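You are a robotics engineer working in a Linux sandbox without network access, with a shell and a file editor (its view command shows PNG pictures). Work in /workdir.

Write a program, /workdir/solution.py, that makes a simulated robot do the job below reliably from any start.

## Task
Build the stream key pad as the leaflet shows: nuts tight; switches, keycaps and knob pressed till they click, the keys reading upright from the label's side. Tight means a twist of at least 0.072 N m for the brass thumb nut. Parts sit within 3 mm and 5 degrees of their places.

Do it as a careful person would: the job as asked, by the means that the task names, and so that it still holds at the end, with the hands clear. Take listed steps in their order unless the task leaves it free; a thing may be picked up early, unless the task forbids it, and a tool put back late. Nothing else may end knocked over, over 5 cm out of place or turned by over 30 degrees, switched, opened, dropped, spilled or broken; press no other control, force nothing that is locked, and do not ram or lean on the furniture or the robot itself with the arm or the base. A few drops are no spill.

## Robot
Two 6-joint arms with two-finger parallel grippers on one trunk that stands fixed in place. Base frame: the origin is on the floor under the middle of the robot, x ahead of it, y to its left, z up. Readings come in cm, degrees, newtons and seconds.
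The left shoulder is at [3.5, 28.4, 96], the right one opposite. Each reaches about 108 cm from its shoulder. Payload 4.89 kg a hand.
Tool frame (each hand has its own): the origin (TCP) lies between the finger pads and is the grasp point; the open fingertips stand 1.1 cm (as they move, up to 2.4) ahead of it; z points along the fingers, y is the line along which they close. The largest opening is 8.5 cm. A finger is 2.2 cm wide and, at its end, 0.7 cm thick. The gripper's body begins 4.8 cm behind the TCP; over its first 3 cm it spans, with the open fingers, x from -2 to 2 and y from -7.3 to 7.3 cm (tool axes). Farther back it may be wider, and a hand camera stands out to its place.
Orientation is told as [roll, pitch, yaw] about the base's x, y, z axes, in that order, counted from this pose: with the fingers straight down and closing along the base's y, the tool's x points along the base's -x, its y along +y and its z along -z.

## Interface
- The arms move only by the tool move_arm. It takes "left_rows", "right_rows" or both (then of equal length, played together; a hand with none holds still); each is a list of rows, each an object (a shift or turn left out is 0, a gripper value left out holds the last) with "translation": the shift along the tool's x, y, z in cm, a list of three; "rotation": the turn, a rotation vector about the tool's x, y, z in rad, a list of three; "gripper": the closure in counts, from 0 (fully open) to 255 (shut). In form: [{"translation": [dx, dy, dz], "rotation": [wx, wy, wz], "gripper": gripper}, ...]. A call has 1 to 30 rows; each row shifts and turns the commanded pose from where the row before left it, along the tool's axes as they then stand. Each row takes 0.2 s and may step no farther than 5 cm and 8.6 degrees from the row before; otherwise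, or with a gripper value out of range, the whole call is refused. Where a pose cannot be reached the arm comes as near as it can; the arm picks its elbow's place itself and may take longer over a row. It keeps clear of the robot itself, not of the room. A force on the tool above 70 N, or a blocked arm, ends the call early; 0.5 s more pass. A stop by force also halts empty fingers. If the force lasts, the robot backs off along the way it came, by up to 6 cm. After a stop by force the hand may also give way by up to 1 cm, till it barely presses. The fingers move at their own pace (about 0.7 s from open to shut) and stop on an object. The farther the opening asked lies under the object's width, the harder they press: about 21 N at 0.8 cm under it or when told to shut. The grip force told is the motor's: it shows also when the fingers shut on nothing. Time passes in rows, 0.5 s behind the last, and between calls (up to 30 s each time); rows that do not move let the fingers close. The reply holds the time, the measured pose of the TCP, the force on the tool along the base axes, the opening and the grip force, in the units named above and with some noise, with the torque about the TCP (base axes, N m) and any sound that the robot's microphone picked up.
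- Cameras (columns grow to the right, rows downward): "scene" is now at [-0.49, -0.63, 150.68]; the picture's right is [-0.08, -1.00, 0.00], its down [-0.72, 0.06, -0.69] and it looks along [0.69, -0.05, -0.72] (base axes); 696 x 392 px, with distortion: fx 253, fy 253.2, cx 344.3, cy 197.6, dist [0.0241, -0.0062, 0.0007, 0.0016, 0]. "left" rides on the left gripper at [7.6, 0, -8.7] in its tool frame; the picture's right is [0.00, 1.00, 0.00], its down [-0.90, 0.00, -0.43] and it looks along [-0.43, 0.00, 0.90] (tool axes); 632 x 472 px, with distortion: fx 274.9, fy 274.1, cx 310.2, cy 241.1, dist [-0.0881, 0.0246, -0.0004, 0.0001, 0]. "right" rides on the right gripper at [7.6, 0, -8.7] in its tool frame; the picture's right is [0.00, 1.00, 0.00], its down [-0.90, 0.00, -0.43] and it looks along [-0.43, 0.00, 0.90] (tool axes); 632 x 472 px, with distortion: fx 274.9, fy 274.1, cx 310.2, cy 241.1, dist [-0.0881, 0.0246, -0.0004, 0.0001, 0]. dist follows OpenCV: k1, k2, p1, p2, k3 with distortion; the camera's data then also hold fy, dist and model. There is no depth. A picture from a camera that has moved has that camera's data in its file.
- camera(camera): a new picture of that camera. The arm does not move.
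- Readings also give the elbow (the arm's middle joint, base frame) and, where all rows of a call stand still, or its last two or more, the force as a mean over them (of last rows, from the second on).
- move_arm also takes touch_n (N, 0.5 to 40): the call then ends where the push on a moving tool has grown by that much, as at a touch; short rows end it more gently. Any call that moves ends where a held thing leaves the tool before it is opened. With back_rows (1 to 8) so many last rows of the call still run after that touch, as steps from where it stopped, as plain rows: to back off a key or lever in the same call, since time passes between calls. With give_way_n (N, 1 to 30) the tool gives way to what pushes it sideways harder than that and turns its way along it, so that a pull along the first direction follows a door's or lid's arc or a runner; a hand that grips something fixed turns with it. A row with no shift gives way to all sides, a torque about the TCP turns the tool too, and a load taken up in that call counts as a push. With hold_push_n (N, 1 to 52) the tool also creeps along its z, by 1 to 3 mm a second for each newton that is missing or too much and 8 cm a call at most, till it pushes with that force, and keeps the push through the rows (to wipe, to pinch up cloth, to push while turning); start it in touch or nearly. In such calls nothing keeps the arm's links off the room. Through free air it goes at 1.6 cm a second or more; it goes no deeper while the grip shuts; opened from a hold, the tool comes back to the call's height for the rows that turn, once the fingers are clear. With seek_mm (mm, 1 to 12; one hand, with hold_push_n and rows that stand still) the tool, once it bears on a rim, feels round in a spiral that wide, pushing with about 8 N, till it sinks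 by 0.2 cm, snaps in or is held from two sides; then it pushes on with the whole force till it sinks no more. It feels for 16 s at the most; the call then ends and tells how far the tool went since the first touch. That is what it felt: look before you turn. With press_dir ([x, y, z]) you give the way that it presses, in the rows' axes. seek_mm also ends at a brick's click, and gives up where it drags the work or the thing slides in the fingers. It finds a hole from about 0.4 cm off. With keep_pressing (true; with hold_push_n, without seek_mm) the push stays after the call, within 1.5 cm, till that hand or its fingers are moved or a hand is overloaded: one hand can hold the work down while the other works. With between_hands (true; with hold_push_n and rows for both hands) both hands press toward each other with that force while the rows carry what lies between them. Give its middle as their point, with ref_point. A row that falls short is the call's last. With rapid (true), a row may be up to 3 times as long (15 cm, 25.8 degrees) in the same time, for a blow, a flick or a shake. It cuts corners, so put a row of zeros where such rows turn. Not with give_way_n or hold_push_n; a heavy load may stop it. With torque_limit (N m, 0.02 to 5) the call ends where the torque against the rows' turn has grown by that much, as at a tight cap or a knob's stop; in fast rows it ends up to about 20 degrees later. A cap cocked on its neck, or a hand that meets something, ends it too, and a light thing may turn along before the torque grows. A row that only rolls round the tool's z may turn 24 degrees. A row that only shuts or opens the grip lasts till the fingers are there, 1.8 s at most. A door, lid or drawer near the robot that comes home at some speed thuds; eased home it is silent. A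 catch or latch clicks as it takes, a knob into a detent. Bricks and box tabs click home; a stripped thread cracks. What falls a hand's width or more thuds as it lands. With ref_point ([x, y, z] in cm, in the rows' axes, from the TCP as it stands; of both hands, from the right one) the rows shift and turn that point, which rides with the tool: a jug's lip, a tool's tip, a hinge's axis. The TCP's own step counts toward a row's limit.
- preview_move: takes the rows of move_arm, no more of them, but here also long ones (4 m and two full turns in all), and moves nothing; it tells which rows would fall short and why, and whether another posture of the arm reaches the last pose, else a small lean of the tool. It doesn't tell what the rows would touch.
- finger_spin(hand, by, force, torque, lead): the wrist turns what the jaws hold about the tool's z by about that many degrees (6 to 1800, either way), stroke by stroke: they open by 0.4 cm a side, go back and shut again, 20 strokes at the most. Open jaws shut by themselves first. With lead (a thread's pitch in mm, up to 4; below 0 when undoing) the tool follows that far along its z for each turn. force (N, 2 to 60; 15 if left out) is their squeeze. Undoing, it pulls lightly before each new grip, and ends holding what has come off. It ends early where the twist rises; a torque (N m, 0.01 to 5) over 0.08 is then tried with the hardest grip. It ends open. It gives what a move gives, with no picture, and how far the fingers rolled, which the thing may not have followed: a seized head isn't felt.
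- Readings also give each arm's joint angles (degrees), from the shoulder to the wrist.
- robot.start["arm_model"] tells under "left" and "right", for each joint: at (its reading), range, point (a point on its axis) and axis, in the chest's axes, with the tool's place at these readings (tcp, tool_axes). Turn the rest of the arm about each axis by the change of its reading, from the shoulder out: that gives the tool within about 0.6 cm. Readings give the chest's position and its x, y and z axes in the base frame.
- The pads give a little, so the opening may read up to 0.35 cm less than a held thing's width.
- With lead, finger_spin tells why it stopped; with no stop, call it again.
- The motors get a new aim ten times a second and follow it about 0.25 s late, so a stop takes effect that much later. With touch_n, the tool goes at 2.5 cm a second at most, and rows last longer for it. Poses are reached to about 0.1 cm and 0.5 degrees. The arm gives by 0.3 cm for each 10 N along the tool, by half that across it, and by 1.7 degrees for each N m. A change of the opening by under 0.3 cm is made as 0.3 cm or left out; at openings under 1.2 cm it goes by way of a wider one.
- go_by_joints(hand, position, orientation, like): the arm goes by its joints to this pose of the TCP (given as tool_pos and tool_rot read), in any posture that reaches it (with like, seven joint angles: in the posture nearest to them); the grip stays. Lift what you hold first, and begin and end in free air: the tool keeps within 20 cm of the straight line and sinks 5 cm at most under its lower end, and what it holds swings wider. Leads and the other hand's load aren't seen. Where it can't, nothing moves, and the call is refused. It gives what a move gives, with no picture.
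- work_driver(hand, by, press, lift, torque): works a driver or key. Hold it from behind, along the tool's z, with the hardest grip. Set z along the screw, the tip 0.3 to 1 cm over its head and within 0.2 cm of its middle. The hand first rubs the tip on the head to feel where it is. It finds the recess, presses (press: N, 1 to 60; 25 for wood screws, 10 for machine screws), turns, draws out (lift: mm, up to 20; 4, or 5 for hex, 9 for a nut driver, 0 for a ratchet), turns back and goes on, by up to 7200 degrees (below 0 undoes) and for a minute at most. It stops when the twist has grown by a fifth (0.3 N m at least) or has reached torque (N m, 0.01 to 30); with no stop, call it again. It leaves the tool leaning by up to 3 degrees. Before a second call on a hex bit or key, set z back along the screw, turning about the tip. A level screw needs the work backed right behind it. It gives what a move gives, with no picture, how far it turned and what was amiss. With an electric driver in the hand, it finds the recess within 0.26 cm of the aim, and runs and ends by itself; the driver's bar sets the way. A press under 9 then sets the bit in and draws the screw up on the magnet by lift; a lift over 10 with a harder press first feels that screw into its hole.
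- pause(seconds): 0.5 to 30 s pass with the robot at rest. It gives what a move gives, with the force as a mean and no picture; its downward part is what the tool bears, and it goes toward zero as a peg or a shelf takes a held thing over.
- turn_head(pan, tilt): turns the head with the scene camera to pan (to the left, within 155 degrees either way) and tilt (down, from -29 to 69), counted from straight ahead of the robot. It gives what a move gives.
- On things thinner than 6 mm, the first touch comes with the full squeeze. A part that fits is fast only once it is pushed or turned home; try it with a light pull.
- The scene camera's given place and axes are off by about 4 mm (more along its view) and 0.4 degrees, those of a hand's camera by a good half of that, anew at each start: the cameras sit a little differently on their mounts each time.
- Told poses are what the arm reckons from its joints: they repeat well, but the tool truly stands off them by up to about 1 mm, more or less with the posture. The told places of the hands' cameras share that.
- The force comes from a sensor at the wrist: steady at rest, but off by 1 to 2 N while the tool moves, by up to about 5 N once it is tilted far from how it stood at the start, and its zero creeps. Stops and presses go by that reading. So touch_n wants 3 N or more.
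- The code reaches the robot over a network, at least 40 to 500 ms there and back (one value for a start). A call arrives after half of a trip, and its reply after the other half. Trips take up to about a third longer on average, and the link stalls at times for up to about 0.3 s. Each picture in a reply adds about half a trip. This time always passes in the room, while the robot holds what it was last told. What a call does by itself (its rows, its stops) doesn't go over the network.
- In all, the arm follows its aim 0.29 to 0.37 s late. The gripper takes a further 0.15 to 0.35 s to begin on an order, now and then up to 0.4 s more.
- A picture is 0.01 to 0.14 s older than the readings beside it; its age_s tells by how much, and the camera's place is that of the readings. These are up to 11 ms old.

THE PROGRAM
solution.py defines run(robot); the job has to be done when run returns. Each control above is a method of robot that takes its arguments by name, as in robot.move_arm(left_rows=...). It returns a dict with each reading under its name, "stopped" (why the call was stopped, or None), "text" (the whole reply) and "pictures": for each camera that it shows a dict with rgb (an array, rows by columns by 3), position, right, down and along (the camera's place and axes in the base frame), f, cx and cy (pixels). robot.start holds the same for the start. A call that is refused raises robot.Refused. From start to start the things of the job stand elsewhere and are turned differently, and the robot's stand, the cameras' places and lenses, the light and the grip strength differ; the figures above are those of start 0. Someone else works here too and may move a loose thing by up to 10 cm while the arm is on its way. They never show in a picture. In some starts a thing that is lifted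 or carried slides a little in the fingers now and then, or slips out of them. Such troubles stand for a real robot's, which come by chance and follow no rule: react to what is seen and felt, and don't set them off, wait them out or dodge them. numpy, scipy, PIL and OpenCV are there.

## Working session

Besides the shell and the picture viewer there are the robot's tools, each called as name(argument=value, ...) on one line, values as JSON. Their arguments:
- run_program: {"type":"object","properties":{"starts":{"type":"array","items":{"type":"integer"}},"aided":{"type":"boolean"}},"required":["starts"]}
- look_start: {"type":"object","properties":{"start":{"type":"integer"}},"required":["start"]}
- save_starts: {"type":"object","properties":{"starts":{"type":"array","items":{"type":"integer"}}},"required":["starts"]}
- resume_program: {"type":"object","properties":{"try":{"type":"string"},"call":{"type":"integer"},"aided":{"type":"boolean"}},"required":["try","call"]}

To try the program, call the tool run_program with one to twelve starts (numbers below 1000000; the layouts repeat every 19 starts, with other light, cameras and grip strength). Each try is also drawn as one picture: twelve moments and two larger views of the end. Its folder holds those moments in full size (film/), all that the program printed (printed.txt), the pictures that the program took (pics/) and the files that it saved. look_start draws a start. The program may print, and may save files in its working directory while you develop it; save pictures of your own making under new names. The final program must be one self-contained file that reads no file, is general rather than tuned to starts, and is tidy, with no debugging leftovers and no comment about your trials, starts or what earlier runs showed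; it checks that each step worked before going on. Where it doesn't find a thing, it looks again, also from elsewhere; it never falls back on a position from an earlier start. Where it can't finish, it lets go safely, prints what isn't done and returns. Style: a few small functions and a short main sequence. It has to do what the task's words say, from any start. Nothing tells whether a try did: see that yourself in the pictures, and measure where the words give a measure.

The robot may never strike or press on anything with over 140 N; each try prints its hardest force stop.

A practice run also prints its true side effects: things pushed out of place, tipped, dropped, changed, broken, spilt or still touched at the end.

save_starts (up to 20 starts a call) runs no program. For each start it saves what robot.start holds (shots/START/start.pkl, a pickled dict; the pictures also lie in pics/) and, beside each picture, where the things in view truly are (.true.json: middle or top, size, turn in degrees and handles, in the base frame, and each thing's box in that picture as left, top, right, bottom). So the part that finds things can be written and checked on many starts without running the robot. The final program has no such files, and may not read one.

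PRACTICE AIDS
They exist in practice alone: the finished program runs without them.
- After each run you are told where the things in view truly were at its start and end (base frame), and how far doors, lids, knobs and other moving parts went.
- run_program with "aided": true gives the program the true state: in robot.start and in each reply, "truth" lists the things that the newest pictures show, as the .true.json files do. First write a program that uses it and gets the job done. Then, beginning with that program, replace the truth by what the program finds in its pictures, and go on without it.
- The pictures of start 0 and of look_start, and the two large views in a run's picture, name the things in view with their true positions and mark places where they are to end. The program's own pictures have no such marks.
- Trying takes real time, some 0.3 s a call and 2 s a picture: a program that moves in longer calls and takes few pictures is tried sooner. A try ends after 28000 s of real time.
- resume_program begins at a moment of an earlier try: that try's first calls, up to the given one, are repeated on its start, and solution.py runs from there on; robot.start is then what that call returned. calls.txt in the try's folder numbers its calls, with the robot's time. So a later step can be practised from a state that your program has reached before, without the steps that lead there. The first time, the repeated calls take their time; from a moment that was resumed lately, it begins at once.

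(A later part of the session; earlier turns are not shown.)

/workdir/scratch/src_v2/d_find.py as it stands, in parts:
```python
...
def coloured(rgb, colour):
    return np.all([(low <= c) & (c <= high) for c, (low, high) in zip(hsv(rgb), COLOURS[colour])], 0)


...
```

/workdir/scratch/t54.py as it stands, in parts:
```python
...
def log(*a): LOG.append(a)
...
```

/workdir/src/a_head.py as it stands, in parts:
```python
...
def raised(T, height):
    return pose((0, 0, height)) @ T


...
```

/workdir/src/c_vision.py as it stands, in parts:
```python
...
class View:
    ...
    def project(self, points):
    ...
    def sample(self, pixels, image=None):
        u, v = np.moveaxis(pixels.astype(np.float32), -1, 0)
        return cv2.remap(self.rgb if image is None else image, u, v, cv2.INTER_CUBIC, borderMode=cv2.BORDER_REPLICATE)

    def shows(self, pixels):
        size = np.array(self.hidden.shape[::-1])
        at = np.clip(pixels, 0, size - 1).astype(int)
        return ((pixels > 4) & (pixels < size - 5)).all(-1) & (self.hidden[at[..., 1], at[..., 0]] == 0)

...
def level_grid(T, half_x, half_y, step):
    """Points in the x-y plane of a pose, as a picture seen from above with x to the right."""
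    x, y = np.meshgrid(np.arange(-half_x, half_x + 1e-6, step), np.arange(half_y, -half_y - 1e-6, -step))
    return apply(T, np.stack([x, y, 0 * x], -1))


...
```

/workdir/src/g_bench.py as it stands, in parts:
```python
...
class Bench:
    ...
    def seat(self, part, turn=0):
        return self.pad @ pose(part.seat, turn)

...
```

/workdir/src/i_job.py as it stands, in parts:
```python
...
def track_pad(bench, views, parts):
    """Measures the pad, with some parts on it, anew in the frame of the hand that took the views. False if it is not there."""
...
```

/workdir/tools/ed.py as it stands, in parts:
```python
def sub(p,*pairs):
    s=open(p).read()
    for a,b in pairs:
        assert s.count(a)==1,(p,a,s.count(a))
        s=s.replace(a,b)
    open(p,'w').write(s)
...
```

```bash
cd /workdir && cat src/g_*.py src/h_*.py
```

```text
# ---------------------------------------------------------------- what lies where

def solid_part(kind, T):
    """An obstacle: a function that tells how far points stay from the boxes around a part's solids."""
    into, boxes = inv(T), [((s.min(0) + s.max(0)) / 2, np.ptp(s, axis=0) / 2) for s in SHAPES[kind].solids]
    return lambda points: np.min([(np.abs(apply(into, points) - middle) - half).max(-1) for middle, half in boxes], 0)


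def solid_cells(mask, top):
    """An obstacle that stands on some cells of the grid and reaches up to `top`."""
    outside, inside = (cv2.distanceTransform(m.astype(np.uint8), cv2.DIST_L2, 3) * CELL for m in (~mask, mask))

    def distance(points):
        cells = ((points[..., 1::-1] - GRID[0, 0, 1::-1]) / (-CELL, CELL)).round().astype(int).clip(0, np.array(mask.shape) - 1)
        return np.maximum((outside - inside)[cells[..., 0], cells[..., 1]], points[..., 2] - top)
    return distance


def clearance(points, obstacles):
    return np.min([distance(points) for distance in obstacles], 0)


class Bench:
    """What is known of the table: a picture from above, the kit board, the loose long parts and the pad."""

    def __init__(self, robot):
        self.hands = [Hand(robot, 'left'), Hand(robot, 'right')]
        self.picture = self.board = self.bystanders = self.pad = self.working = None
        self.mounted, self.loose, self.homes, self.set_aside = [], {}, {}, []
        self.grasps = {}  # for each part, the tool poses at which it has been taken
        self.ready = False  # whether the pad is known to stand where the hands can work on it

    def take(self, hand):
        """Gives the table to one hand."""
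        if self.working not in (hand, None):
            park(self.working)
        self.working = hand
        return hand

    def seat(self, part, turn=0):
        return self.pad @ pose(part.seat, turn)

    def assembly(self):
        return {part: self.seat(part) for part in [BASE] + self.mounted}

    def survey(self, attempt):
        """Looks the whole table over, each attempt from other places."""
        shift = pose(yaw=100 * attempt)[:3, 1] * min(attempt, 3)
        hands = sorted(self.hands[::-1], key=lambda hand: hand is not self.working)
        views = [view for hand in hands for view in overviews(self.take(hand), shift)]
        self.picture, self.set_aside = mosaic(views), []
        self.board = find_board(self.picture, views)
        self.loose = {part: self.find_long(part, (0.5, 1.5, 2.8), views) for part in LAYERS if part not in self.mounted}
        self.find_pad(views)
        kit = self.covered(1.5) | footprint(apply(self.board, corners('kit board')), 2.0)
        self.bystanders = find_bystanders(self.picture, self.table(-15) & ~kit) & ~kit

    def find_long(self, part, heights, views, guesses=()):
        weight = np.where(footprint(apply(self.board, corners('kit board'))), 1, 0.6)
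        T, score = find_strip(coloured(self.picture, part.colour) * weight)
        guesses = [*guesses, *(raised(T, BOARD + height - T[2, 3]) for height in heights if score > 0.45)]
        if not guesses:
            raise Failed(f'the {part.kind} is not in view')
        return fit_long(part.kind, guesses, views)[0]

    def find_pad(self, views):
        """Finds the pad anew, unless a loose layer has come to lie over it."""
        top, known = top_of(self.mounted), self.pad is not None
        if known and any(norm(T[:2, 3] - self.pad[:2, 3]) < 5 for T in self.loose.values()):
            return
        T = self.find_long(top, [top.seat[2]], views, [self.seat(top)] if known else []) @ inv(pose(top.seat))
        if not known or norm(T[:2, 3] - self.pad[:2, 3]) > 0.6 or abs(wrap(yaw_of(T) - yaw_of(self.pad), 180)) > 3:
            self.pad, self.ready = T, False

    def table(self, front):
        """The cells in view that lie behind a line along the kit board."""
        return self.picture.any(2) & (apply(inv(self.board), GRID)[..., 1] > front)

    def covered(self, margin):
        placed = {**self.assembly(), **self.loose}
        return np.any([footprint(apply(T, corners(part.kind)), margin) for part, T in placed.items()], 0)

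    def erase(self, part, T):
        """Forgets a part that has been taken up."""
        self.picture[footprint(apply(T, corners(part.kind)), 1.5)] = WOOD
        self.loose.pop(part, None)

    def clutter(self):
        """The cells on which small things lie."""
        rim = ~footprint(apply(self.board, rectangle(57, 23, 0)))
        plain = coloured(self.picture, 'wood') | coloured(self.picture, 'grey') & rim
        rails = np.any([footprint(apply(self.board, rail), 0.5) for rail in SHAPES['rails'].solids], 0)
        return opened(self.table(-20.5) & ~(plain | rails | self.covered(1.3) | self.bystanders), 4)

    def obstacles(self, part=None, T=None):
        """All that stands on the table and the board, but for one part at T."""
        clutter, placed = self.clutter(), {**({} if part == BASE else self.assembly()), **self.loose}
        if T is not None:
            clutter &= ~footprint(apply(T, corners(part.kind)), 1.3)
        return [solid_part('rails', self.board), solid_cells(self.bystanders, TABLE + 6), solid_cells(clutter, BOARD + 1.7)] + [
            solid_part(other.kind, at) for other, at in placed.items() if other != part]

    def ground(self):
        return [solid_part('kit board', self.board), lambda points: points[..., 2] - TABLE]

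    def places(self, part):
        """Where a small part may lie, the likeliest place first."""
        own, dark, ranked = coloured(self.picture, part.colour), coloured(self.picture, 'dark'), []
        on_pad = opened(own & ~dark & footprint(apply(self.pad, corners('base')), 1.3), 4)
        for cells in patches(self.clutter()) + patches(on_pad):
            at, area = GRID[cells].mean(0), len(cells[0]) * CELL ** 2
            share = min(own[cells].mean(), 0.5) + 0.2 * (part.kind == 'switch') * dark[cells].mean()
            doubt = 0.02 * (area + self.ground()[0](at)) + 0.3 * on_pad[cells].mean() + 0.2 * (area < 1.2)
            if share > 0.08 and area < 14:
                ranked.append((doubt - share + 0.002 * (part.kind == 'nut') * self.picture[cells][:, 0].mean(), *at))
        return self.set_aside + [np.array(entry[1:]) for entry in sorted(ranked)[:5]]


# ---------------------------------------------------------------- choosing grasps and places

# turn: the part's yaw on its goal, or None if it has to be set down first; overlap: how far something is in the fingers' way
Grasp = namedtuple('Grasp', 'cost tool opening turn overlap')
Hold = namedtuple('Hold', 'part grip turn')  # grip: the part's pose in the tool frame


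def strain(hand, tool):
    """How awkward a pose is for an arm."""
    _, slack, roll, _ = hand.posture(tool)
    return (roll / 120) ** 2 + max(0, 2 - slack) if hand.reaches(tool) else np.inf


def closed_on(kind, middle, less):
    """The tool pose of a grip whose fingers point at `middle`, `less` short of the usual depth."""
    return middle @ pose((0, 0, GRIPS[kind].depth - less - fingertip(GRIPS[kind].width)))


def direct_grasps(hand, part, T, goal):
    """Grasps from which a part goes straight to its goal, with the fingers closing across the pad."""
    period = SYMMETRY[part.kind] or 20
    ways = product((0, 1.5, -1.5, 3, -3), (0, 10, -10, 20, -20), (0, 0.15, 0.28)) if is_long(part) else [(0, 0, 0)]
    for (shift, lean, less), side in product(ways, range(0, 360, min(period, 180))):
        grip = closed_on(part.kind, downward((shift, 0, GRIPS[part.kind].middle), side, lean), less)
        for turn in range(0, 360, period):
            if part.kind == 'nut' or (turn + side) % 180 == 0:
                end = goal @ pose(yaw=turn) @ grip
                cost = abs(shift) * (1 + (part == BASE)) + abs(lean) / 8 + 15 * less + max(strain(hand, raised(end, h)) for h in (0, 4))
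                yield cost, T @ grip, turn


def loose_grasps(part, T):
    """Grasps from which a small part is set down upright, or as nearly so as can be."""
    middle = apply(T, (0, 0, GRIPS[part.kind].middle))
    for side in range(0, 360, SYMMETRY[part.kind] and 90 or 20):
        across = (T @ pose(yaw=side))[:3, 1]
        slant, yaw = np.degrees(np.arcsin(abs(across[2]))), np.degrees(np.arctan2(-across[0], across[1]))
        for lean, less in product(range(-45, 31, 15), (-0.3, 0, 0.25, 0.5) if slant < 46 else ()):
            tool = closed_on(part.kind, downward(middle, yaw, lean), less)
            crooked = np.degrees(np.arccos(np.clip(-tool[:3, 2] @ T[:3, 2], -1, 1)))
            left = tilt_of(upright_lean(inv(tool) @ T) @ inv(tool) @ T)
            yield 10 + (slant + left) / 4 + (crooked + abs(lean)) / 30 + 4 * abs(less + 0.1), tool, None


def upright_lean(grip):
    """The tool's orientation, at yaw 0, that holds a part most nearly upright."""
    return min((downward((0, 0, 0), 0, lean) for lean in range(-50, 31, 5)), key=lambda R: tilt_of(R @ grip))


def choose_grasp(bench, hand, part, T, goal):
    """The cheapest grasp that the arm reaches and that keeps the fingers off everything else."""
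    width, obstacles = GRIPS[part.kind].width, bench.obstacles(part, T) + bench.ground()
    options = [*direct_grasps(hand, part, T, goal), *(() if is_long(part) else loose_grasps(part, T))]
    options = [(cost + max(strain(hand, tool), strain(hand, backed(tool, 5)))
                + 3 * sum(norm(tool - tried) < 0.6 for tried in bench.grasps.get(part, [])), tool, turn) for cost, tool, turn in options]
    hands = {gap: np.r_[hand_points(width + 2 * gap), hand_points(width)[::3]] for gap in (0.7, 0.4, 0.2)}
    best = Grasp(200, None, None, None, None)
    for cost, tool, turn in sorted(options, key=lambda option: option[0]):
        for gap, points in hands.items():
            if cost + 3 * (0.7 - gap) < best.cost:
                overlap = max(0, -clearance(apply(tool, points), obstacles).min() - 0.02)
                grasp = Grasp(cost + 3 * (0.7 - gap) + 150 * overlap, tool, width + 2 * gap, turn, overlap)
                best = min(best, grasp, key=lambda g: g.cost)
    if best.tool is None:
        raise Failed(f'there is no way to grasp the {title(part)}')
    return best


def spare_reach(hand, points):
    return min(hand.posture(downward(at))[1] for at in np.reshape(points, (-1, 3)))


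def hand_for(bench, at, goal):
    """The hand that reaches a place best; one that also reaches the goal comes first."""
    def merit(hand):
        spare = spare_reach(hand, [*at[:2], HOVER])
        return spare + 100 * (min(spare, spare_reach(hand, [*goal[:2, 3], HOVER])) > 1.5)
    return bench.take(max(bench.hands, key=merit))


def free_spots(bench, obstacles, half_x, half_y, yaws):
    """Poses on the kit board at which a rectangle stays clear of the edges and of all things, each with its room."""
    area = level_grid(pose((0, 0, 0.3)), half_x, half_y, 0.5).reshape(-1, 3)
    for at, yaw in product(level_grid(bench.board, 27, 12, 1.5).reshape(-1, 3), yaws):
        room = room_at(bench, obstacles, apply(pose(at, yaw), area))
        if room > 0:
            yield pose(at, yaw), room


def room_at(bench, obstacles, points):
    edge = ((30, 15) - np.abs(apply(inv(bench.board), points)[:, :2])).min()
    return min(edge, clearance(points, obstacles).min()) if edge > 0 else edge


def pad_cost(bench, obstacles, T):
    """How badly a pose of the pad suits the work: too far for a hand, too crowded or too near the board's edge."""
    left, right = (spare_reach(hand, apply(T, [(x, 0, HOVER - BOARD) for x in STUDS])) for hand in bench.hands)
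    body, sides = (level_grid(T @ pose((0, 0, z)), x, y, 0.7).reshape(-1, 3) for x, y, z in ((8.4, 2.8, 0.3), (4.9, 4.2, 0.9)))
    crowding = max(0, 0.8 - room_at(bench, obstacles, body)) + max(0, -clearance(sides, obstacles).min())
    return 20 * crowding + 100 * (left < 2) + 15 * (right < 2) + 50 * (tilt_of(T) > 2)


def better_pad_pose(bench):
    """Where the pad should be moved to, or None if it may stay."""
    obstacles = bench.obstacles(BASE)
    cost = pad_cost(bench, obstacles, bench.pad)
    if cost < 12:
        return None
    spots = [T for T, room in free_spots(bench, obstacles, 9, 3.5, range(0, 180, 15))]
    costs = [pad_cost(bench, obstacles, T) + 0.1 * norm(T[:3, 3] - bench.pad[:3, 3]) + abs(wrap(yaw_of(T) - yaw_of(bench.pad), 180)) / 60
             + sum(0.5 * max(0, 7 - spare_reach(hand, apply(T, [(x, 0, 7) for x in STUDS]))) for hand in bench.hands)
             + 2 * max(0, 2.5 - room_at(bench, obstacles, apply(T, corners('base')))) for T in spots]
    return spots[np.argmin(costs)] if spots and min(costs) < cost else None


def way_out(bench, part, T):
    """The shift along the board that best brings a layer into the open."""
    obstacles, flat = bench.obstacles(part, T), pose((*T[:2, 3], BOARD + 0.35), yaw_of(T))
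    body, sides = (level_grid(flat, x, y, 0.6).reshape(-1, 3) for x, y in ((8.4, 2.4), (3, 4.2)))

    def cost(shift):
        rubbing = sum(np.mean(clearance(body + k * shift, obstacles) < 0.1) for k in (0.2, 0.4, 0.6, 0.8, 1))
        overhang = np.mean((np.abs(apply(inv(bench.board), body + shift)[:, :2]) > (30, 15)).any(1))
        return 30 * rubbing + 60 * np.mean(clearance(sides + shift, obstacles) < 0.1) + 8 * overhang + 0.15 * norm(shift)
    return min((pose(yaw=way)[:3, 0] * length for way in range(0, 360, 15) for length in (2.5, 4, 6, 9, 12)), key=cost)


def resting_poses(bench, hand):
    """Tool poses that lay the held long part down, best first: back where it was, else on a free spot."""
    part, grip, _ = hand.hold
    yield from (bench.homes[part] @ pose(yaw=yaw) @ inv(grip) for yaw in (0, 180))
    spots = free_spots(bench, bench.obstacles(part), 9, 3.5, range(0, 360, 30))
    yield from (T @ inv(grip) for T, room in sorted(spots, key=lambda spot: -spot[1]))


def standing_poses(bench, hand):
    """Tool poses that stand the held small part on a free spot from which it can be taken to its seat, best first."""
    part, grip, _ = hand.hold
    seat, lean, options = bench.seat(part)[:3, 3] + (0, 0, 4), upright_lean(grip), []
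    turns = [pose(yaw=yaw) @ lean for yaw in range(0, 360, 15)]
    turns = [pose(-np.r_[(R @ grip)[:2, 3], apply(R @ grip, corners(part.kind))[:, 2].min()]) @ R for R in turns]
    for spot, room in free_spots(bench, bench.obstacles(), 1, 1, [0]):
        at = spot[:3, 3] + (0, 0, 4)
        onward = max(spare_reach(other, [at, seat]) for other in bench.hands)
        options.append((3 * max(0, 4 - room) + 10 * max(0, 4 - onward) + max(0, 4 - spare_reach(hand, at)) + 0.05 * norm(at - seat), spot))
    for _, spot in sorted(options, key=lambda option: option[0]):
        yield min((spot @ R for R in turns), key=lambda tool: strain(hand, tool) + strain(hand, raised(tool, 5)))


def tool_over(bench, hand, part, height, turns=(0, 180)):
    """The handiest tool pose that points down at a part's seat from a height above it."""
    return min((bench.seat(part) @ downward((0, 0, height), turn) for turn in turns), key=lambda tool: strain(hand, raised(tool, 2)))
```

```bash
cd /workdir && cat src/i_*.py; cat tools/trace.py tools/mk.sh tools/resume.py
```

```text
# ---------------------------------------------------------------- finding, taking and setting down

def locate(bench, part):
    """Finds a loose part from close by. Returns the hand that saw it and its pose."""
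    for at in [bench.loose[part][:3, 3]] if is_long(part) else bench.places(part):
        hand = hand_for(bench, at, bench.seat(part))
        if is_long(part):
            T, share = fit_long(part.kind, [bench.loose[part]], close_views(hand, at, 9, 6.5))
            log('  long', title(part), sh(T), share)
            if share > 0.45:
                return hand, T
        else:
            T = identify(part, at, close_views(hand, at, 7.3, 3.6))
            fixed = [bench.seat(other)[:3, 3] for other in bench.mounted if other.kind == part.kind]
            if T is not None and all(norm(T[:3, 3] - seat) > 1 for seat in fixed):
                return hand, T
    raise Failed(f'the {title(part)} is not where it was seen')


def pick_up(bench, hand, part, T, grasp):
    grip = GRIPS[part.kind]
    log('grasp', title(part), hand.side, sh(T), 'cost', grasp.cost, 'open', grasp.opening, 'turn', grasp.turn, untwist(inv(T) @ grasp.tool @ DOWN) * K)
    bench.grasps.setdefault(part, []).append(grasp.tool)
    hand.move(backed(grasp.tool, np.clip((HOVER - grasp.tool[2, 3]) / -grasp.tool[2, 2], 4, 8)), opening=grasp.opening)
    hand.move(backed(grasp.tool, 2), step=2)
    if hand.move(grasp.tool, step=0.4, touch_n=4) and norm(hand.pose[:3, 3] - grasp.tool[:3, 3]) > 0.3:
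        raise Failed(f'something is in the way of the {title(part)}')
    hand.set_opening(grip.width - grip.give - 0.9)
    hand.rows([{}])
    if hand.reading('finger_force') < 3 or not -0.45 < grip.width - hand.opening < 0.45 + 1.5 * grip.give:
        raise Failed(f'the fingers missed the {title(part)}')
    held = inv(hand.pose) @ T
    held[1, 3] -= apply(held, (0, 0, grip.middle))[1]
    hand.hold = Hold(part, held, grasp.turn)
    if part == BASE or part not in bench.homes:
        bench.homes[part] = T
    bench.erase(part, T)
    hand.rise()


def let_go(hand):
    """Opens the fingers a little and draws them back."""
    give, hand.hold = GRIPS[hand.hold.part.kind].give if hand.hold else 0, None
    hand.set_opening(min(8.5, hand.opening + 1.3 + 1.5 * give))
    hand.move(backed(hand.pose, 2.5), step=1.5)
    hand.rise()


def set_down(hand, tool):
    hand.move(raised(tool, HOVER - tool[2, 3]))
    hand.move(raised(tool, 2), step=2)
    hand.move(raised(tool, -0.4), step=0.35, touch_n=3)
    let_go(hand)


def set_aside(bench, hand):
    """Puts what a hand holds on a free spot."""
    part, grip, _ = hand.hold
    hand.rise()
    for tool in (resting_poses if is_long(part) else standing_poses)(bench, hand):
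        if hand.reaches(tool) and hand.reaches(raised(tool, 5)):
            bench.set_aside = [apply(tool @ grip, (0, 0, 0.5))]
            return set_down(hand, tool)
    raise Failed(f'there is no room to set the {title(part)} down')


def leans(T):
    """Whether a layer leans on something with one long edge down on the board."""
    return abs(T[2, 1]) > 0.17 and T[2, 3] - 2.4 * abs(T[2, 1]) < BOARD + 0.5


def slide_clear(bench, hand, part, T):
    """Draws a layer that the fingers cannot get round into the open, under the fingertips."""
    shift, top = way_out(bench, part, T), apply(T, (0, 0, SHAPES[part.kind].solids[0][:, 2].max()))
    tool = min((backed(downward(top, yaw_of(T) + turn), fingertip(3.5)) for turn in (90, -90)),
               key=lambda tool: strain(hand, tool) + strain(hand, pose(shift) @ tool))
    log('slide', title(part), sh(T), shift)
    hand.move(raised(tool, HOVER - tool[2, 3]), opening=3.5)
    hand.move(raised(tool, 2), step=2)
    hand.move(raised(tool, -0.5), step=0.3, touch_n=3)
    hand.play(pose(shift) @ hand.pose, 0.4, None, {'hold_push_n': 4})
    hand.rise()
    bench.erase(part, T)
    bench.loose[part] = pose((*(T[:2, 3] + shift[:2]), BOARD + 0.1), yaw_of(T))


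def fetch(bench, part):
    """Returns a hand that holds a part so that it can go to its seat, after as many regrips as that takes."""
    for _ in range(6):
        hand, T = locate(bench, part)
        bench.set_aside, grasp = [], choose_grasp(bench, hand, part, T, bench.seat(part))
        if is_long(part) and (grasp.overlap > 0.1 or leans(T)):
            slide_clear(bench, hand, part, T)
            continue
        pick_up(bench, hand, part, T, grasp)
        if grasp.turn is not None:
            return hand
        set_aside(bench, hand)
    raise Failed(f'the {title(part)} cannot be taken the right way')


# ---------------------------------------------------------------- measuring the pad and the parts

def covering(views, bench, parts):
    """The views without what some small parts on the pad cover."""
    solids = [solid + part.seat for part in parts if not is_long(part) for solid in SHAPES[part.kind].solids]
    return [view.without(solids, bench.pad) for view in views]


def measure_pad(bench):
    """Finds the pad from close by, and its front by the label."""
    top = top_of(bench.mounted)
    T = bench.seat(top)
    hand = hand_for(bench, T[:3, 3], T)
    T, share = fit_long(top.kind, [T], covering(close_views(hand, T[:3, 3], 9, 6.5), bench, bench.mounted))
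    if share < 0.4:
        raise Failed('the pad is not where it was seen')
    T = max((T @ inv(pose(top.seat)) @ pose(yaw=yaw) for yaw in (0, 180)), key=lambda T: T[:3, 1] @ (T[:3, 3] - hand.shoulder))
    hand.move(viewpoint(hand, apply(T, (0, -7, 0)), 9, yaw_of(T) + 90), opening=8.5)
    bench.pad = T if has_label(T, hand.look()) else T @ pose(yaw=180)
    log('pad', sh(bench.pad), share)
    return hand


def set_up_pad(bench):
    """Makes sure that the pad stands level, free and within reach."""
    for _ in range(4):
        hand, goal = measure_pad(bench), better_pad_pose(bench)
        if goal is None:
            bench.ready = True
            return
        log('move pad to', sh(goal))
        pick_up(bench, hand, BASE, bench.pad, choose_grasp(bench, hand, BASE, bench.pad, goal))
        bench.pad = goal @ pose(yaw=hand.hold.turn)
        set_down(hand, bench.pad @ inv(hand.hold.grip))
    raise Failed('the pad cannot be brought within reach')


def side_views(hand, tool, pad):
    """Views from either side of a tool pose above the pad."""
    views = []
    for side in (5, -5):
        beside = raised(pose(side * pad[:3, 1]) @ tool, HOVER - tool[2, 3])
        hand.move(beside if hand.reaches(beside) else raised(tool, HOVER - tool[2, 3]), opening=3.0)
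        views.append(hand.look())
    return views


def track_pad(bench, views, parts):
    """Measures the pad, with some parts on it, anew in the frame of the hand that took the views. False if it is not there."""
    last = raised(bench.pad, BOARD - bench.pad[2, 3])
    for step in (0.4, 0.9):
        T, share = best_fit(stack(parts), [last @ pose((x, y, 0)) for x, y in product((0, step, -step), repeat=2)], views, LEVEL)
        log('track', untwist(inv(last) @ T) * K, share, 'z', T[2, 3])
        if share > (0.62 if step < 0.5 else 0.52):
            bench.pad = T
            return True
    return False


def check_grip(hand, earlier):
    """Measures how the part sits in the fingers. They centre and square it, but it may have slid between them."""
    part, grip, _ = hand.hold
    view, shape = hand.look(), SHAPES[part.kind]
    if part.kind == 'foam':
        shape = Shape(*([piece * (1, hand.opening / GRIPS['foam'].width, 1) for piece in pieces] for pieces in shape))
    if is_long(part):
        T, share = fit(shape, view.tool @ grip, [view], FREE, (9, 6, 4, 3, 2, 1.5))
        log('held', untwist(inv(view.tool @ grip) @ T) * K, share, hand.opening)
        grip, steady = inv(view.tool) @ T, share > 0.5
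    else:
        square, body = pose(grip[:3, 3]) @ DOWN, Shape(shape.solids[:1], shape.rims or [shape.solids[0][-4:]])
        T, share = fit(body, view.tool @ square, [steady_view(earlier + [view])], (0.3, FIXED, FIXED, FIXED, 0.03, FIXED))
        slide, turn = untwist(inv(view.tool @ square) @ T)[0], yaw_of(inv(square) @ grip)
        log('held', untwist(inv(view.tool @ square) @ T) * K, share, hand.opening)
        grip = square @ pose((slide, 0, 0), 90 * round(turn / 90) if SYMMETRY[part.kind] else turn)
        steady = share > 0.52 and abs(slide) < 0.14
        if part.kind == 'keycap':
            log('legend', read_legend(part.colour, view.tool @ grip, [view]))
            steady &= read_legend(part.colour, view.tool @ grip, [view]).argmax() == 0
    if not steady:
        raise Failed(f'the {title(part)} has shifted in the fingers')
    hand.hold = hand.hold._replace(grip=grip)


def layer_sits(bench, views, part):
    if not track_pad(bench, views, bench.mounted + [part]):
        return False
    T, share = best_fit(SHAPES[part.kind], [raised(bench.seat(part), height) for height in (0, 0.5, 1, 1.5)], views, FREE)
    miss = untwist(inv(bench.seat(part)) @ T)
    log('sits', title(part), miss * K, share)
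    return share > 0.45 and (np.abs(miss) < (0.3, 0.3, 0.5, 0.15, 0.035, 0.035)).all()


def small_part_sits(bench, views, part):
    """It may still stand proud of its seat."""
    others = [other for other in bench.mounted if other != part]
    if not track_pad(bench, covering(views, bench, [part]), others):
        return False
    views, shape = covering(views, bench, others), Shape(SHAPES[part.kind].solids[:3], SHAPES[part.kind].rims)
    slack = (0.3, 0.3, 0.3, FIXED, FIXED, 0.2 if SYMMETRY[part.kind] else FIXED)
    T, share = best_fit(shape, [raised(bench.seat(part), height) for height in (0, 0.4)], views, slack)
    miss, match = untwist(inv(bench.seat(part)) @ T), max(Patch(part, view, apply(T, (0, 0, 0.7))).overlap(T) for view in views)
    legend = read_legend(part.colour, T, views)[0] if part.kind == 'keycap' else 1
    log('sits', title(part), miss * K, share, match, legend)
    return share > 0.4 and match > 0.25 and legend > 0.6 and norm(miss[:2]) < 0.3 and -0.35 < miss[2] < 0.7 and abs(miss[5]) < 0.09


def sits(bench, hand, part):
    """Whether a part is seen on its seat."""
    views = side_views(hand, tool_over(bench, hand, part, 3), bench.pad)
    return (layer_sits if is_long(part) else small_part_sits)(bench, views, part)


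# ---------------------------------------------------------------- putting parts on and making them fast

def height_over(hand, tool):
    return hand.pose[2, 3] - tool[2, 3]


def push(hand, force, **options):
    """Presses along the fingers. Returns True if something clicked."""
    text = hand.rows([{}] * 5, hold_push_n=force, **options)['text']
    return 'snap' in text or 'click' in text


def lower_onto_seat(bench, hand):
    """Brings the held part over its seat and down till it touches. Returns the tool pose that would seat it."""
    def goal():
        return bench.seat(hand.hold.part, hand.hold.turn) @ inv(hand.hold.grip)

    views, held = side_views(hand, goal(), bench.pad), SHAPES[hand.hold.part.kind].solids
    if not track_pad(bench, [view.without(held, view.tool @ hand.hold.grip) for view in views], bench.mounted):
        bench.ready = False
        raise Failed('the pad has moved')
    hand.move(raised(goal(), HOVER - goal()[2, 3]))
    check_grip(hand, views)
    hand.move(raised(goal(), 2.1), step=1)
    hand.move(raised(goal(), -0.25), step=0.25, touch_n=3)
    log('down', untwist(inv(goal()) @ hand.pose) * K)
    return goal()


def slip_on(hand, goal):
    """Lets the held layer down over the studs. If it has stopped on them, it is pushed, and then they are felt for."""
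    limit = 0.3 if hand.hold.part.kind == 'plate' else 0.6
    for options in ({}, {'seek_mm': 3}):
        if height_over(hand, goal) > limit:
            push(hand, 8, **options)
            log('sought' if options else 'pushed', untwist(inv(goal) @ hand.pose) * K)
    if height_over(hand, goal) > limit:
        raise Failed(f'the {title(hand.hold.part)} does not go over the studs')
    let_go(hand)
    return True


def press_in(hand, goal):
    """Presses the held part onto its seat and lets go. Returns True if it clicked."""
    clicked = push(hand, 6)
    log('pushed', height_over(hand, goal))
    if not clicked and height_over(hand, goal) > 0.27:
        clicked = push(hand, 10, seek_mm=3)
        log('sought', untwist(inv(goal) @ hand.pose) * K)
        if not clicked and height_over(hand, goal) > 0.27 and 'it sank' not in hand.reply['text']:
            raise Failed(f'the {title(hand.hold.part)} does not go in')
    clicked = clicked or any(push(hand, force) for force in (15, 24))
    log('clicked', clicked, height_over(hand, goal))
    hand.rows([{}])
    let_go(hand)
    return clicked


def spin(hand, angle, torque):
    """Screws a nut on by some angle. Returns True once it resists with the torque."""
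    reply = hand.call('finger_spin', hand=hand.side, by=angle, lead=0.7, torque=torque)
    if 'nothing' in reply['text']:
        raise Failed('the nut is not between the fingers')
    return 'rose to the torque' in reply['text']


def screw_tight(hand):
    hand.hold = None
    if not any(spin(hand, 1800, 0.085) and spin(hand, 90, 0.11) for _ in range(5)):
        raise Failed('the nut does not get tight')
    hand.rise()
    return True


def place(bench, part):
    """Puts a part on its seat. Returns True if it is fast there."""
    hand = fetch(bench, part)
    goal = lower_onto_seat(bench, hand)
    fast = slip_on(hand, goal) if is_long(part) else screw_tight(hand) if part.kind == 'nut' else press_in(hand, goal)
    if not sits(bench, hand, part):
        raise Failed(f'the {title(part)} does not sit right')
    return fast


def secure(bench, hand, part):
    """Makes fast a part that rests on its seat: a nut by turning it, the others by pressing with the shut fingertips."""
    if part.kind == 'nut':
        tool = closed_on('nut', tool_over(bench, hand, part, GRIPS['nut'].middle, range(0, 360, 20)), 0.1)
        hand.move(raised(tool, 2.5), opening=3.0)
        if hand.move(tool, step=0.4, touch_n=4) and height_over(hand, tool) > 0.3:
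            raise Failed('something is in the way of the nut')
        screw_tight(hand)
    else:
        tool = tool_over(bench, hand, part, corners(part.kind)[:, 2].max() + fingertip(0))
        hand.move(raised(tool, 1.5), opening=0)
        hand.move(raised(tool, -0.4), step=0.25, touch_n=3)
        log('top', height_over(hand, tool))
        push(hand, 32)
        proud = height_over(hand, tool)
        log('pressed', proud)
        hand.move(backed(hand.pose, 2.5))
        if abs(proud) > 0.27:
            raise Failed(f'the {title(part)} does not go home')


def seen_on_seat(bench, part):
    return sits(bench, hand_for(bench, bench.seat(part)[:3, 3], bench.seat(part)), part)


def mount(bench, part):
    """Puts a part on, unless a mishap has left it on its seat already, and makes it fast."""
    if part in bench.grasps and seen_on_seat(bench, part):
        fast = is_long(part)
    else:
        fast = place(bench, part)
    if not fast or DEV_SECURE(part):
        secure(bench, bench.working, part)
    bench.loose.pop(part, None)
    bench.mounted.append(part)


def retighten(bench, part):
    """Tries a nut again, as the other one's pull on the foam may have eased it."""
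    if not seen_on_seat(bench, part):
        raise Failed('the nut is not on its stud')
    secure(bench, bench.working, part)


# ---------------------------------------------------------------- the job

def free_hands(bench):
    for hand in bench.hands:
        if hand.hold:
            set_aside(bench, hand)
        elif hand.pose[2, 3] < HOVER - 1:
            let_go(hand)


def persist(bench, step, part):
    """Does a step. After a mishap the hands are freed and the table is looked over before it is tried again."""
    for attempt in range(ATTEMPTS):
        try:
            if attempt or bench.picture is None:
                free_hands(bench)
                bench.survey(attempt)
            if not bench.ready:
                set_up_pad(bench)
            return step(bench, part)
        except Failed as trouble:
            print(trouble); log('TROUBLE', trouble)
    raise Failed(f'giving up on the {title(part)}')


ATTEMPTS = 8
STEPS = [(mount, part) for part in LAYERS + NUTS] + [(retighten, NUTS[0])] + [(mount, part) for part in SWITCHES + KEYCAPS + [KNOB]]


def run(robot):
    bench = Bench(robot)
    try:
        for hand in bench.hands:
            park(hand)
        for step, part in STEPS:
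            persist(bench, step, part)
        print('done')
    except Failed as trouble:
        print('not done', trouble)
    park(bench.working)


# ---- development tracing (not part of the final program)
import pickle as _pk, time as _tm
_LOG, _SHOTS = [], []
K = np.array([1, 1, 1, 57.3, 57.3, 57.3])
def log(*a):
    _LOG.append(' '.join(f'{x:.2f}' if isinstance(x, (float, np.floating)) else str(np.round(x, 2).tolist()) if isinstance(x, np.ndarray) else str(x) for x in a))
def sh(T):
    return f'{np.round(T[:3,3],2).tolist()} y{yaw_of(T):.1f} t{tilt_of(T):.1f}'
_N = [0]
class _Robot:
    def __init__(s, r): s._r = r; s.start = r.start; s.Refused = r.Refused
    def __getattr__(s, n):
        def f(**k):
            r = getattr(s._r, n)(**k); _N[0] += 1
            if n == 'camera':
                _LOG.append(f'  #{_N[0]} shot {len(_SHOTS)}')
                return r
            h = k.get('hand') or ('left' if 'left_rows' in k else 'right')
            known = ('clock', 'left_', 'right_', 'chest', 'head pan', 'left joints', 'right joints')
            extra = ' / '.join(l for l in r['text'].split('\n') if not l.startswith(known)).replace('the force on the tool changed by as much as was asked; the commanded pose now lies on the row\'s line, as far along as the tool got', 'touch')
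            o = {a: b for a, b in k.items() if not a.endswith('rows') and a != 'hand'}
            if 'clock' in r:
                _LOG.append(f"  #{_N[0]} {r['clock']} {h[0]} {'' if n == 'move_arm' else n}{o or ''} {r[h+'_tool_pos']} {r[h+'_tool_rot']} F{r[h+'_contact_force']} Tz{r[h+'_wrist_torque'][2]} w{r[h+'_gripper_width']} {r[h+'_finger_force']} {extra}".replace(', ', ','))
            return r
        return f
_look = Hand.look
def _traced_look(self):
    pic = {}
    cam = self.robot.camera
    def grab(**k):
        r = cam(**k); pic.update(r['pictures'][self.side]); pic['truth'] = r.get('truth'); return r
    self.robot.__dict__['camera'] = grab
    try: v = _look(self)
    finally: del self.robot.__dict__['camera']
    v.index = len(_SHOTS)
    _SHOTS.append(dict(pic={k: x for k, x in pic.items() if k != 'rgb'}, call=_N[0], side=self.side, opening=self.opening, err=self.mount_error.copy(), gain=self.gain.copy(), fits=[],
                       png=cv2.imencode('.jpg', pic['rgb'], [cv2.IMWRITE_JPEG_QUALITY, 97, cv2.IMWRITE_JPEG_SAMPLING_FACTOR, cv2.IMWRITE_JPEG_SAMPLING_FACTOR_444])[1].tobytes()))
    return v
Hand.look = _traced_look
_fit = fit
def fit(shape, T, views, *a, **k):
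    T1, q = _fit(shape, T, views, *a, **k)
    name = [n for n, s in SHAPES.items() if s is shape]
    for v in views:
        if hasattr(v, 'index'): f = _SHOTS[v.index]['fits']; f.append((name[0] if name else tuple(shape), T1, q)); del f[:-2]
    return T1, q
_fit_small = fit_small
def fit_small(part, at, views):
    T, q = _fit_small(part, at, views)
    log('  small', title(part), sh(T), q)
    if q > 0.6:
        for v in views: _SHOTS[v.index]['fits'] = [(part.kind, T, q)]
    return T, q
DEV_SECURE = lambda part: False
_STATES = []
_persist = persist
def persist(bench, step, part):
    if bench.picture is not None:
        st = {k: v for k, v in bench.__dict__.items() if k not in ('hands', 'working')}
        st['picture'] = bench.picture.clip(0, 255).round().astype(np.uint8)
        for k in ('loose', 'homes', 'grasps'): st[k] = {tuple(p): v for p, v in st[k].items()}
        st['mounted'] = [tuple(p) for p in st['mounted']]
        hs = [{k: h.__dict__[k] for k in ('mount_error', 'gain', 'offset', 'calibrated')} for h in bench.hands]
        _STATES.append(dict(call=_N[0], step=STEPS.index((step, part)), state=_pk.dumps((st, hs, bench.hands.index(bench.working)))))
    log('STEP', STEPS.index((step, part)), title(part), 'call', _N[0], 'clock', bench.working.reply['clock'] if bench.working else 0)
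    return _persist(bench, step, part)
_run = run
def run(robot):
    t = _tm.time()
    try: _run(_Robot(robot))
    except Exception:
        import traceback; _LOG.append(traceback.format_exc()); print(traceback.format_exc()[-600:])
    finally:
        _LOG.append(f'real {_tm.time() - t:.0f}')
        open('log.txt', 'w').write('\n'.join(_LOG) + '\n'); _pk.dump(_SHOTS, open('shots.pkl', 'wb')); _pk.dump(_STATES, open('states.pkl', 'wb'))
#!/bin/bash
# solution.py with tracing; an optional experiment file replaces run()
cd /workdir
cat src/[a-y]_*.py $1 tools/trace.py > solution.py
python3 -c "import solution"
# resume.py run step [last] [extra.py]: builds a solution.py that goes on from the start of a step of an earlier try
import sys,pickle,zlib,base64,subprocess
run,step=sys.argv[1],int(sys.argv[2]); last=int(sys.argv[3]) if len(sys.argv)>3 else 99
s=[s for s in pickle.load(open(f'/workdir/runs/{run}/states.pkl','rb')) if s['step']==step][0]
extra=open(sys.argv[4]).read() if len(sys.argv)>4 else ''
open('/workdir/scratch/exp.py','w').write(f'''

import zlib, base64, pickle
def run(robot):
    bench = Bench(robot)
    st, hs, w = pickle.loads(zlib.decompress(base64.b64decode({base64.b64encode(zlib.compress(s['state']))!r})))
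    for k in ('loose', 'homes', 'grasps'): st[k] = {{Part(*p): v for p, v in st[k].items()}}
    st['mounted'] = [Part(*p) for p in st['mounted']]; st['picture'] = st['picture'].astype(np.float32)
    bench.__dict__.update(st); bench.working = bench.hands[w]
    for h, d in zip(bench.hands, hs): h.__dict__.update(d)
    try:
        for step, part in STEPS[{step}:{last}+1]:
            persist(bench, step, part)
        print('done')
    except Failed as trouble:
        print('not done', trouble)
    park(bench.working)
'''+extra)
subprocess.run(['/workdir/tools/mk.sh','scratch/exp.py']); print('resume',run,'at call',s['call'])
```

```bash
cd /workdir && cat scratch/tset.py scratch/t54.py scratch/t55.py; ls scratch | tail -30; cat tools/ed.py; ls runs | tail -20
```

```text
exec(open('/workdir/tools/at.py').read().split("if sys.argv[0]")[0])
def mkview(s):
    p=dict(s['pic']); p['rgb']=cv2.imdecode(np.frombuffer(s['png'],np.uint8),1)
    v=View(p,s['opening'],s['err'],s['gain']); v.info=s; v.pic=p; v.fits=[]; return v
class B:
    def seat(s,part,turn=0): return s.pad@pose(part.seat,turn)
def setup(e,third=False):
    part=STEPS[e['step']][1]; mounted=[]
    for f,p in STEPS[:e['step']]:
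        if p not in mounted and p!=part: mounted.append(p)
    vs=[mkview(s) for s in e['shots']]
    if e['kind']=='held':
        top=mkview(e['top']); name,T,q=e['heldfit']; grip=inv(top.tool)@T
        if third: vs.append(top)
        vs=[v.without(SHAPES[part.kind].solids,v.tool@grip) for v in vs]
    tr=[t for v in vs for t in v.pic['truth'] or [] if t['name']=='stream pad base']
    b=B(); b.pad=e['prior']; b.mounted=mounted
    return b,part,vs,(tr[0] if tr else None)
def err(P,tr): return np.r_[P[:2,3]-tr['centre'][:2],P[2,3]-BOARD,wrap(yaw_of(P)-tr['yaw'],180)]
def load_set(n='013'): return pickle.load(open(f'/workdir/scratch/set{n}.pkl','rb'))
def inl(shape,T,v,k=2.5,half=110):
    p,found,n,w=find_edges(shape,T,v,1.5); uv=v.project(apply(T,p)); good=(np.abs(((uv-found)*n).sum(1))<0.7)*w
    c=np.clip(np.median(uv,0).astype(int),half,[632-half,472-half]); lo=c-half
    im=up(v.rgb.clip(0,255).astype(np.uint8)[lo[1]:lo[1]+2*half,lo[0]:lo[0]+2*half],k)
    for u,g in zip((uv-lo+0.5)*k-0.5,good): cv2.circle(im,tuple(np.round(u).astype(int)),1,(0,255,0) if g>0.5 else (255,0,0),-1)
    return im[::-1,::-1]
def prep(e,third=False):
    b,part,vs,tr=setup(e,third)
    parts=b.mounted+([part] if e['kind']=='sits' else [])
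    top=[p for p in [BASE]+parts if is_long(p)][-1]; covering(vs,b,parts)
    P=b.pad.copy(); P[2,3]=BOARD
    return b,top,vs,tr,P
_ls=load_set
def load_set(n='013'):
    E=_ls(n)
    for i,e in enumerate(E):
        if e['line'].startswith('sits'): e['prior']=E[i-1]['result']
    return E
exec(open('/workdir/scratch/tset.py').read())
K=np.array([1,1,1,57.3,57.3,57.3]); LOG=[]
def log(*a): LOG.append(a)
E=load_set(sys.argv[2] if len(sys.argv)>2 else '013'); half=int(sys.argv[1]); out=[]
for n,e in enumerate(E):
    if n%4 not in (2*half,2*half+1) or e['kind']=='lost': continue
    b,part,vs,tr=setup(e); LOG.clear(); t=time.time()
    ok=(layer_sits if is_long(part) else small_part_sits)(b,vs,part)
    out.append((n,e['run'][-2:],part.kind,e['kind'],bool(ok),list(LOG),time.time()-t))
pickle.dump(out,open(f'scratch/o54_{half}.pkl','wb'))
import pickle,numpy as np
np.set_printoptions(precision=2,suppress=True,linewidth=190)
O=sorted(sum([pickle.load(open(f'/workdir/scratch/o54_{h}.pkl','rb')) for h in (0,1)],[]),key=lambda o:o[0])
for k in ('foam','circuit board','plate','nut','switch','keycap','knob'):
    for ev in ('sits','held'):
        o=[x for x in O if x[2]==k and x[3]==ev]; want=ev=='sits'
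        row=lambda x: np.r_[[l for l in x[5] if l[0]=='track'][-1][2],x[5][-1][2],x[5][-1][3:]] if x[5][-1][0]=='sits' else np.r_[x[5][-1][2]]
        a=np.array([row(x) for x in o if x[5][-1][0]=='sits' and x[4]==want])
        print(k,ev,len(o),'ok',sum(x[4] for x in o),'t %.1f'%np.mean([x[6] for x in o]), *(('\n    min',a.min(0),'\n    max',a.max(0)) if len(a) and want else ('max',a.max(0)[[0,*range(7,a.shape[1])]]) if len(a) else ()))
        for x in o:
            if x[4]!=want: print('      !!',x[0],x[1],row(x))
t35.py
t36.py
t37.py
t38.py
t4.py
t40.py
t41.py
t42.py
t43.py
t44.py
t45.py
t46.py
t47.py
t48.py
t49.py
t5.py
t50.py
t51.py
t52.py
t53.py
t54.py
t55.py
t56.py
t6.py
t7.py
t8.py
t9.py
tset.py
tune.py
v.py
def sub(p,*pairs):
    s=open(p).read()
    for a,b in pairs:
        assert s.count(a)==1,(p,a,s.count(a))
        s=s.replace(a,b)
    open(p,'w').write(s)
def cut(p,a,b,new):
    s=open(p).read(); i=s.index(a); j=s.index(b,i) if b else len(s); open(p,'w').write(s[:i]+new+s[j:])
010_start36
011_start38
011_start39
011_start40
011_start42
011_start49
011_start53
012_start38
013_start57
013_start58
013_start59
013_start60
013_start61
013_start62
013_start63
013_start65
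013_start67
013_start68
013_start70
013_start72
```

```bash
cd /workdir && cat > scratch/e1.py <<'EOF'
exec(open('/workdir/tools/ed.py').read())
sub('/workdir/src/i_job.py',
("""def layer_sits(bench, views, part):
    if not track_pad(bench, views, bench.mounted + [part]):
""","""def layer_sits(bench, views, part):
    pixels = [view.project(level_grid(raised(bench.seat(part), 0.3), 8, 2, 0.3)) for view in views]
    covered = np.concatenate([coloured(view.sample(p), part.colour)[view.shows(p)] for view, p in zip(views, pixels)]).mean()
    log('colour', covered)
    if covered < 0.5 or not track_pad(bench, views, bench.mounted + [part]):
"""))
EOF
python3 scratch/e1.py && tools/mk.sh && sed -i "s/l\[0\]=='track'\]\[-1\]\[2\]/l[0]=='track'][-1][2]/; s/else np.r_\[x\[5\]\[-1\]\[2\]\]/else np.r_[x[5][-1][-1]]/" scratch/t55.py && (timeout 560 python3 scratch/t54.py 0 & timeout 560 python3 scratch/t54.py 1; wait) && python3 scratch/t55.py
```

```text
foam sits 14 ok 14 t 0.4 
    min [ 0.64 -0.06 -0.03  0.03 -3.85 -0.38 -0.14  0.8 ] 
    max [0.84 0.04 0.02 0.2  3.98 0.26 0.27 0.92]
foam held 17 ok 0 t 0.0
circuit board sits 11 ok 11 t 0.6 
    min [ 0.62 -0.13 -0.02  0.04 -2.16 -0.3  -0.15  0.67] 
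    max [0.82 0.03 0.02 0.09 1.47 0.34 0.07 0.91]
circuit board held 11 ok 0 t 0.0
plate sits 11 ok 11 t 0.5 
    min [ 0.74 -0.02 -0.   -0.01 -0.39 -0.19 -0.03  0.75] 
    max [0.94 0.   0.   0.01 0.44 0.15 0.06 0.93]
plate held 11 ok 0 t 0.0
nut sits 43 ok 39 t 0.6 
    min [ 0.77 -0.1  -0.08 -0.29 -0.   -0.   -0.    0.72  0.81  1.  ] 
    max [0.95 0.14 0.09 0.07 0.   0.   0.   0.94 0.94 1.  ]
      !! 163 63 [ 0.96 -0.65 -0.09  0.66 -0.   -0.    0.    0.23  0.    1.  ]
      !! 165 63 [ 0.97 -0.62 -0.12  0.62 -0.   -0.    0.    0.22  0.    1.  ]
      !! 167 63 [ 0.95 -0.57 -0.18  0.49 -0.   -0.   -0.    0.23  0.    1.  ]
      !! 168 63 [ 0.95 -0.6  -0.12  0.5  -0.   -0.   -0.    0.23  0.    1.  ]
nut held 23 ok 0 t 0.5 max [0.95 0.32 0.   1.  ]
switch sits 24 ok 24 t 1.2 
    min [ 0.59 -0.08 -0.03 -0.06 -0.   -0.   -0.71  0.63  0.78  1.  ] 
    max [0.88 0.13 0.04 0.09 0.   0.   1.48 0.88 0.9  1.  ]
switch held 24 ok 0 t 1.2 max [0.88 0.5  0.06 1.  ]
keycap sits 29 ok 29 t 2.1 
    min [ 0.55 -0.12 -0.06 -0.01 -0.   -0.   -2.27  0.74  0.41  0.88] 
    max [0.83 0.14 0.05 0.18 0.   0.   1.71 0.99 1.39 0.95]
keycap held 24 ok 0 t 2.2 max [0.82 0.26 0.   0.28]
knob sits 15 ok 14 t 2.3 
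    min [ 0.71 -0.09 -0.01 -0.09 -0.   -0.   -0.    0.72  0.94  1.  ] 
    max [0.85 0.1  0.07 0.05 0.   0.   0.   0.91 0.96 1.  ]
      !! 233 70 [ 0.82 -0.07 -0.05  0.66 -0.    0.    0.    0.27  0.6   1.  ]
knob held 8 ok 0 t 2.3 max [0.83 0.3  0.7  1.  ]
```

```bash
cd /workdir && cat scratch/mkset.py; cat tools/at.py; grep -h -B8 '  small' runs/013_start57/log.txt | head -40; grep -h '  small' runs/013_*/log.txt | awk '{print $NF}' | sort -n | awk '{a[NR]=$1} END{print NR; for(i=1;i<=NR;i+=6) printf "%s ", a[i]}'
```

```text
# collects the tracking events of some runs
exec(open('/workdir/tools/at.py').read().split("if sys.argv[0]")[0])
out=[]
for run in sorted(os.listdir('runs')):
    if not run.startswith(sys.argv[1]): continue
    L=open(f'runs/{run}/log.txt').read().split('\n'); S=load(run); last=None; step=None
    for n,l in enumerate(L):
        m=re.match(r'  #\d+ shot (\d+)',l)
        if m: last=int(m[1]); continue
        if l.startswith('STEP'): step=int(l.split()[1]); continue
        if l.startswith(('track','sits')):
            nxt=next(x for x in L[n+1:] if not x.startswith('  #'))
            if l.startswith('sits'):
                if step>2: continue
                kind_='sits'
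            else: kind_='sits' if nxt.startswith('sits') else 'held' if nxt.startswith('held') else 'lost'
            shots=[S[last-1],S[last]]
            name,T,q=shots[1]['fits'][-1]
            d=np.array(json.loads(l[l.index('['):l.index(']')+1]))/[1,1,1,57.3,57.3,57.3]
            if l.startswith('sits'):
                prior=T@inv(twist(d))@inv(pose(STEPS[step][1].seat))   # may be turned by 180
            else: prior=T@inv(twist(d))
            e=dict(run=run,step=step,kind=kind_,shots=shots,prior=prior,result=T,q=q,line=l,next=nxt,index=last)
            if kind_=='held':
                e['top']=S[last+1]; e['heldfit']=S[last+1]['fits'][-1]
            out.append(e)
pickle.dump(out,open(f'scratch/set{sys.argv[1]}.pkl','wb')); print(len(out))
# at.py zoom box cols run:pattern:nth:back ...   shows the shot(s) taken before the nth log line that matches
exec(open('/workdir/tools/dev.py').read())
import re
def shot_before(run, pat, nth, back=0):
    L=open(glob.glob(f'/workdir/runs/{run}*/log.txt')[0]).read().split('\n'); last=None; n=0
    for l in L:
        m=re.match(r'  #\d+ shot (\d+)',l)
        if m: last=int(m[1])
        elif re.search(pat,l):
            if n==nth: return last-back
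            n+=1
_C={}
def view_of(run,i):
    if run not in _C: _C.clear(); _C[run]=load(run)
    s=_C[run][i]; p=dict(s['pic']); p['rgb']=cv2.imdecode(np.frombuffer(s['png'],np.uint8),1)
    v=View(p,s['opening'],s['err'],s['gain']); v.info=s; v.pic=p
    v.fits=[(SHAPES[n] if isinstance(n,str) else Shape(*n),T,q) for n,T,q in s['fits']]; return v
if sys.argv[0].endswith('at.py'):
    k=float(sys.argv[1]); box=tuple(int(a) for a in sys.argv[2].split(',')); ims=[]; names=[]
    for a in sys.argv[4:]:
        run,pat,nth,back=a.split(':'); i=shot_before(run,pat,int(nth),int(back)); v=view_of(run,i)
        ims.append(shot(v,k,box,last=1,fits=not os.environ.get('NOFIT'))); names.append(f'{run[-2:]} #{i}')
    sheet(ims,int(sys.argv[3]),'/workdir/scratch/a.png',names)
  #168 251.1 l  [72.99,-6.67,86.05] [0.2,0.1,14.9] F[-0.8,-0.1,0.0] Tz-0.04 w3.02 0.0 
  #169 254.4 l  [47.93,42.02,95.88] [0.0,0.1,0.2] F[0.2,0.1,-0.3] Tz-0.02 w3.02 0.2 
  #170 257.7 r  [83.66,-11.87,80.35] [0.1,0.0,82.0] F[0.1,-0.6,0.2] Tz0.0 w3.64 0.1 
  #171 shot 58
  #172 260.8 r  [83.73,-11.95,80.37] [0.0,-0.1,12.0] F[-0.3,-0.6,0.4] Tz0.0 w3.64 0.1 
  #173 shot 59
  #174 263.8 r  [83.74,-11.97,80.38] [0.0,-0.1,-58.3] F[-0.1,-0.3,0.0] Tz0.0 w3.64 0.0 
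  #175 shot 60
  small nut [83.45, -11.94, 72.72] y-31.8 t0.0 0.94
--
sits nut [0.05, 0.03, -0.1, -0.0, 0.0, 0.21] 0.81 0.56 
STEP 4 nut call 198 clock 462.20
  #199 465.8 r  [97.88,-25.8,80.21] [9.1,-3.4,-68.5] F[-0.1,0.5,0.4] Tz0.01 w3.64 0.1 
  #200 shot 66
  #201 468.9 r  [98.01,-25.85,80.29] [0.1,-9.9,1.5] F[-0.8,0.0,0.4] Tz-0.02 w3.64 0.1 
  #202 shot 67
  #203 471.9 r  [98.0,-25.87,80.3] [-9.2,-3.4,72.0] F[0.1,0.4,0.5] Tz-0.01 w3.64 0.1 
  #204 shot 68
  small nut [99.38, -25.94, 72.02] y157.3 t0.0 0.88
--
  #215 492.5 r  [79.79,-8.15,77.78] [0.0,-14.9,15.1] F[-0.2,0.0,-0.4] Tz0.0 w3.2 0.0 
  #216 493.8 r  [79.81,-8.15,80.14] [0.0,-14.9,15.1] F[0.2,0.7,-0.4] Tz-0.03 w3.2 0.1 
  #217 496.7 r  [80.81,-7.77,80.4] [0.0,-0.1,85.1] F[-0.5,0.7,-0.3] Tz-0.01 w3.6 0.0 
  #218 shot 69
  #219 499.8 r  [80.81,-7.78,80.41] [-0.1,-0.2,15.2] F[-0.4,-0.1,0.5] Tz-0.02 w3.6 0.0 
  #220 shot 70
  #221 502.8 r  [80.82,-7.79,80.39] [-0.1,-0.2,-55.0] F[-0.3,-0.6,0.9] Tz-0.01 w3.6 0.1 
  #222 shot 71
  small nut [80.88, -7.97, 72.69] y-150.8 t0.0 0.95
--
  #254 736.5 r  [64.48,-3.73,80.24] [-0.2,-0.1,6.1] F[0.1,0.0,0.6] Tz-0.02 w2.84 0.2 
STEP 6 red switch call 254 clock 736.50
  #255 739.2 r  [73.51,-16.42,80.28] [0.0,0.3,-59.8] F[-0.3,-0.2,0.7] Tz0.0 w3.64 0.0 
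  #256 shot 79
  #257 742.3 r  [73.53,-16.43,80.28] [0.0,0.0,10.0] F[0.1,-0.3,1.1] Tz0.0 w3.64 0.1 
  #258 shot 80
  #259 745.3 r  [73.54,-16.43,80.28] [0.1,0.0,80.0] F[-0.3,-0.3,0.4] Tz-0.01 w3.64 0.0 
  #260 shot 81
  small red switch [73.18, -16.29, 72.74] y42.8 t0.0 0.83
--
276
0.00 0.00 0.00 0.00 0.00 0.00 0.00 0.00 0.00 0.00 0.00 0.00 0.00 0.00 0.00 0.00 0.00 0.00 0.00 0.29 0.39 0.46 0.49 0.52 0.56 0.60 0.62 0.68 0.74 0.77 0.80 0.82 0.84 0.85 0.86 0.88 0.90 0.91 0.93 0.94 0.95 0.96 0.98 1.00 1.02 1.04 
```

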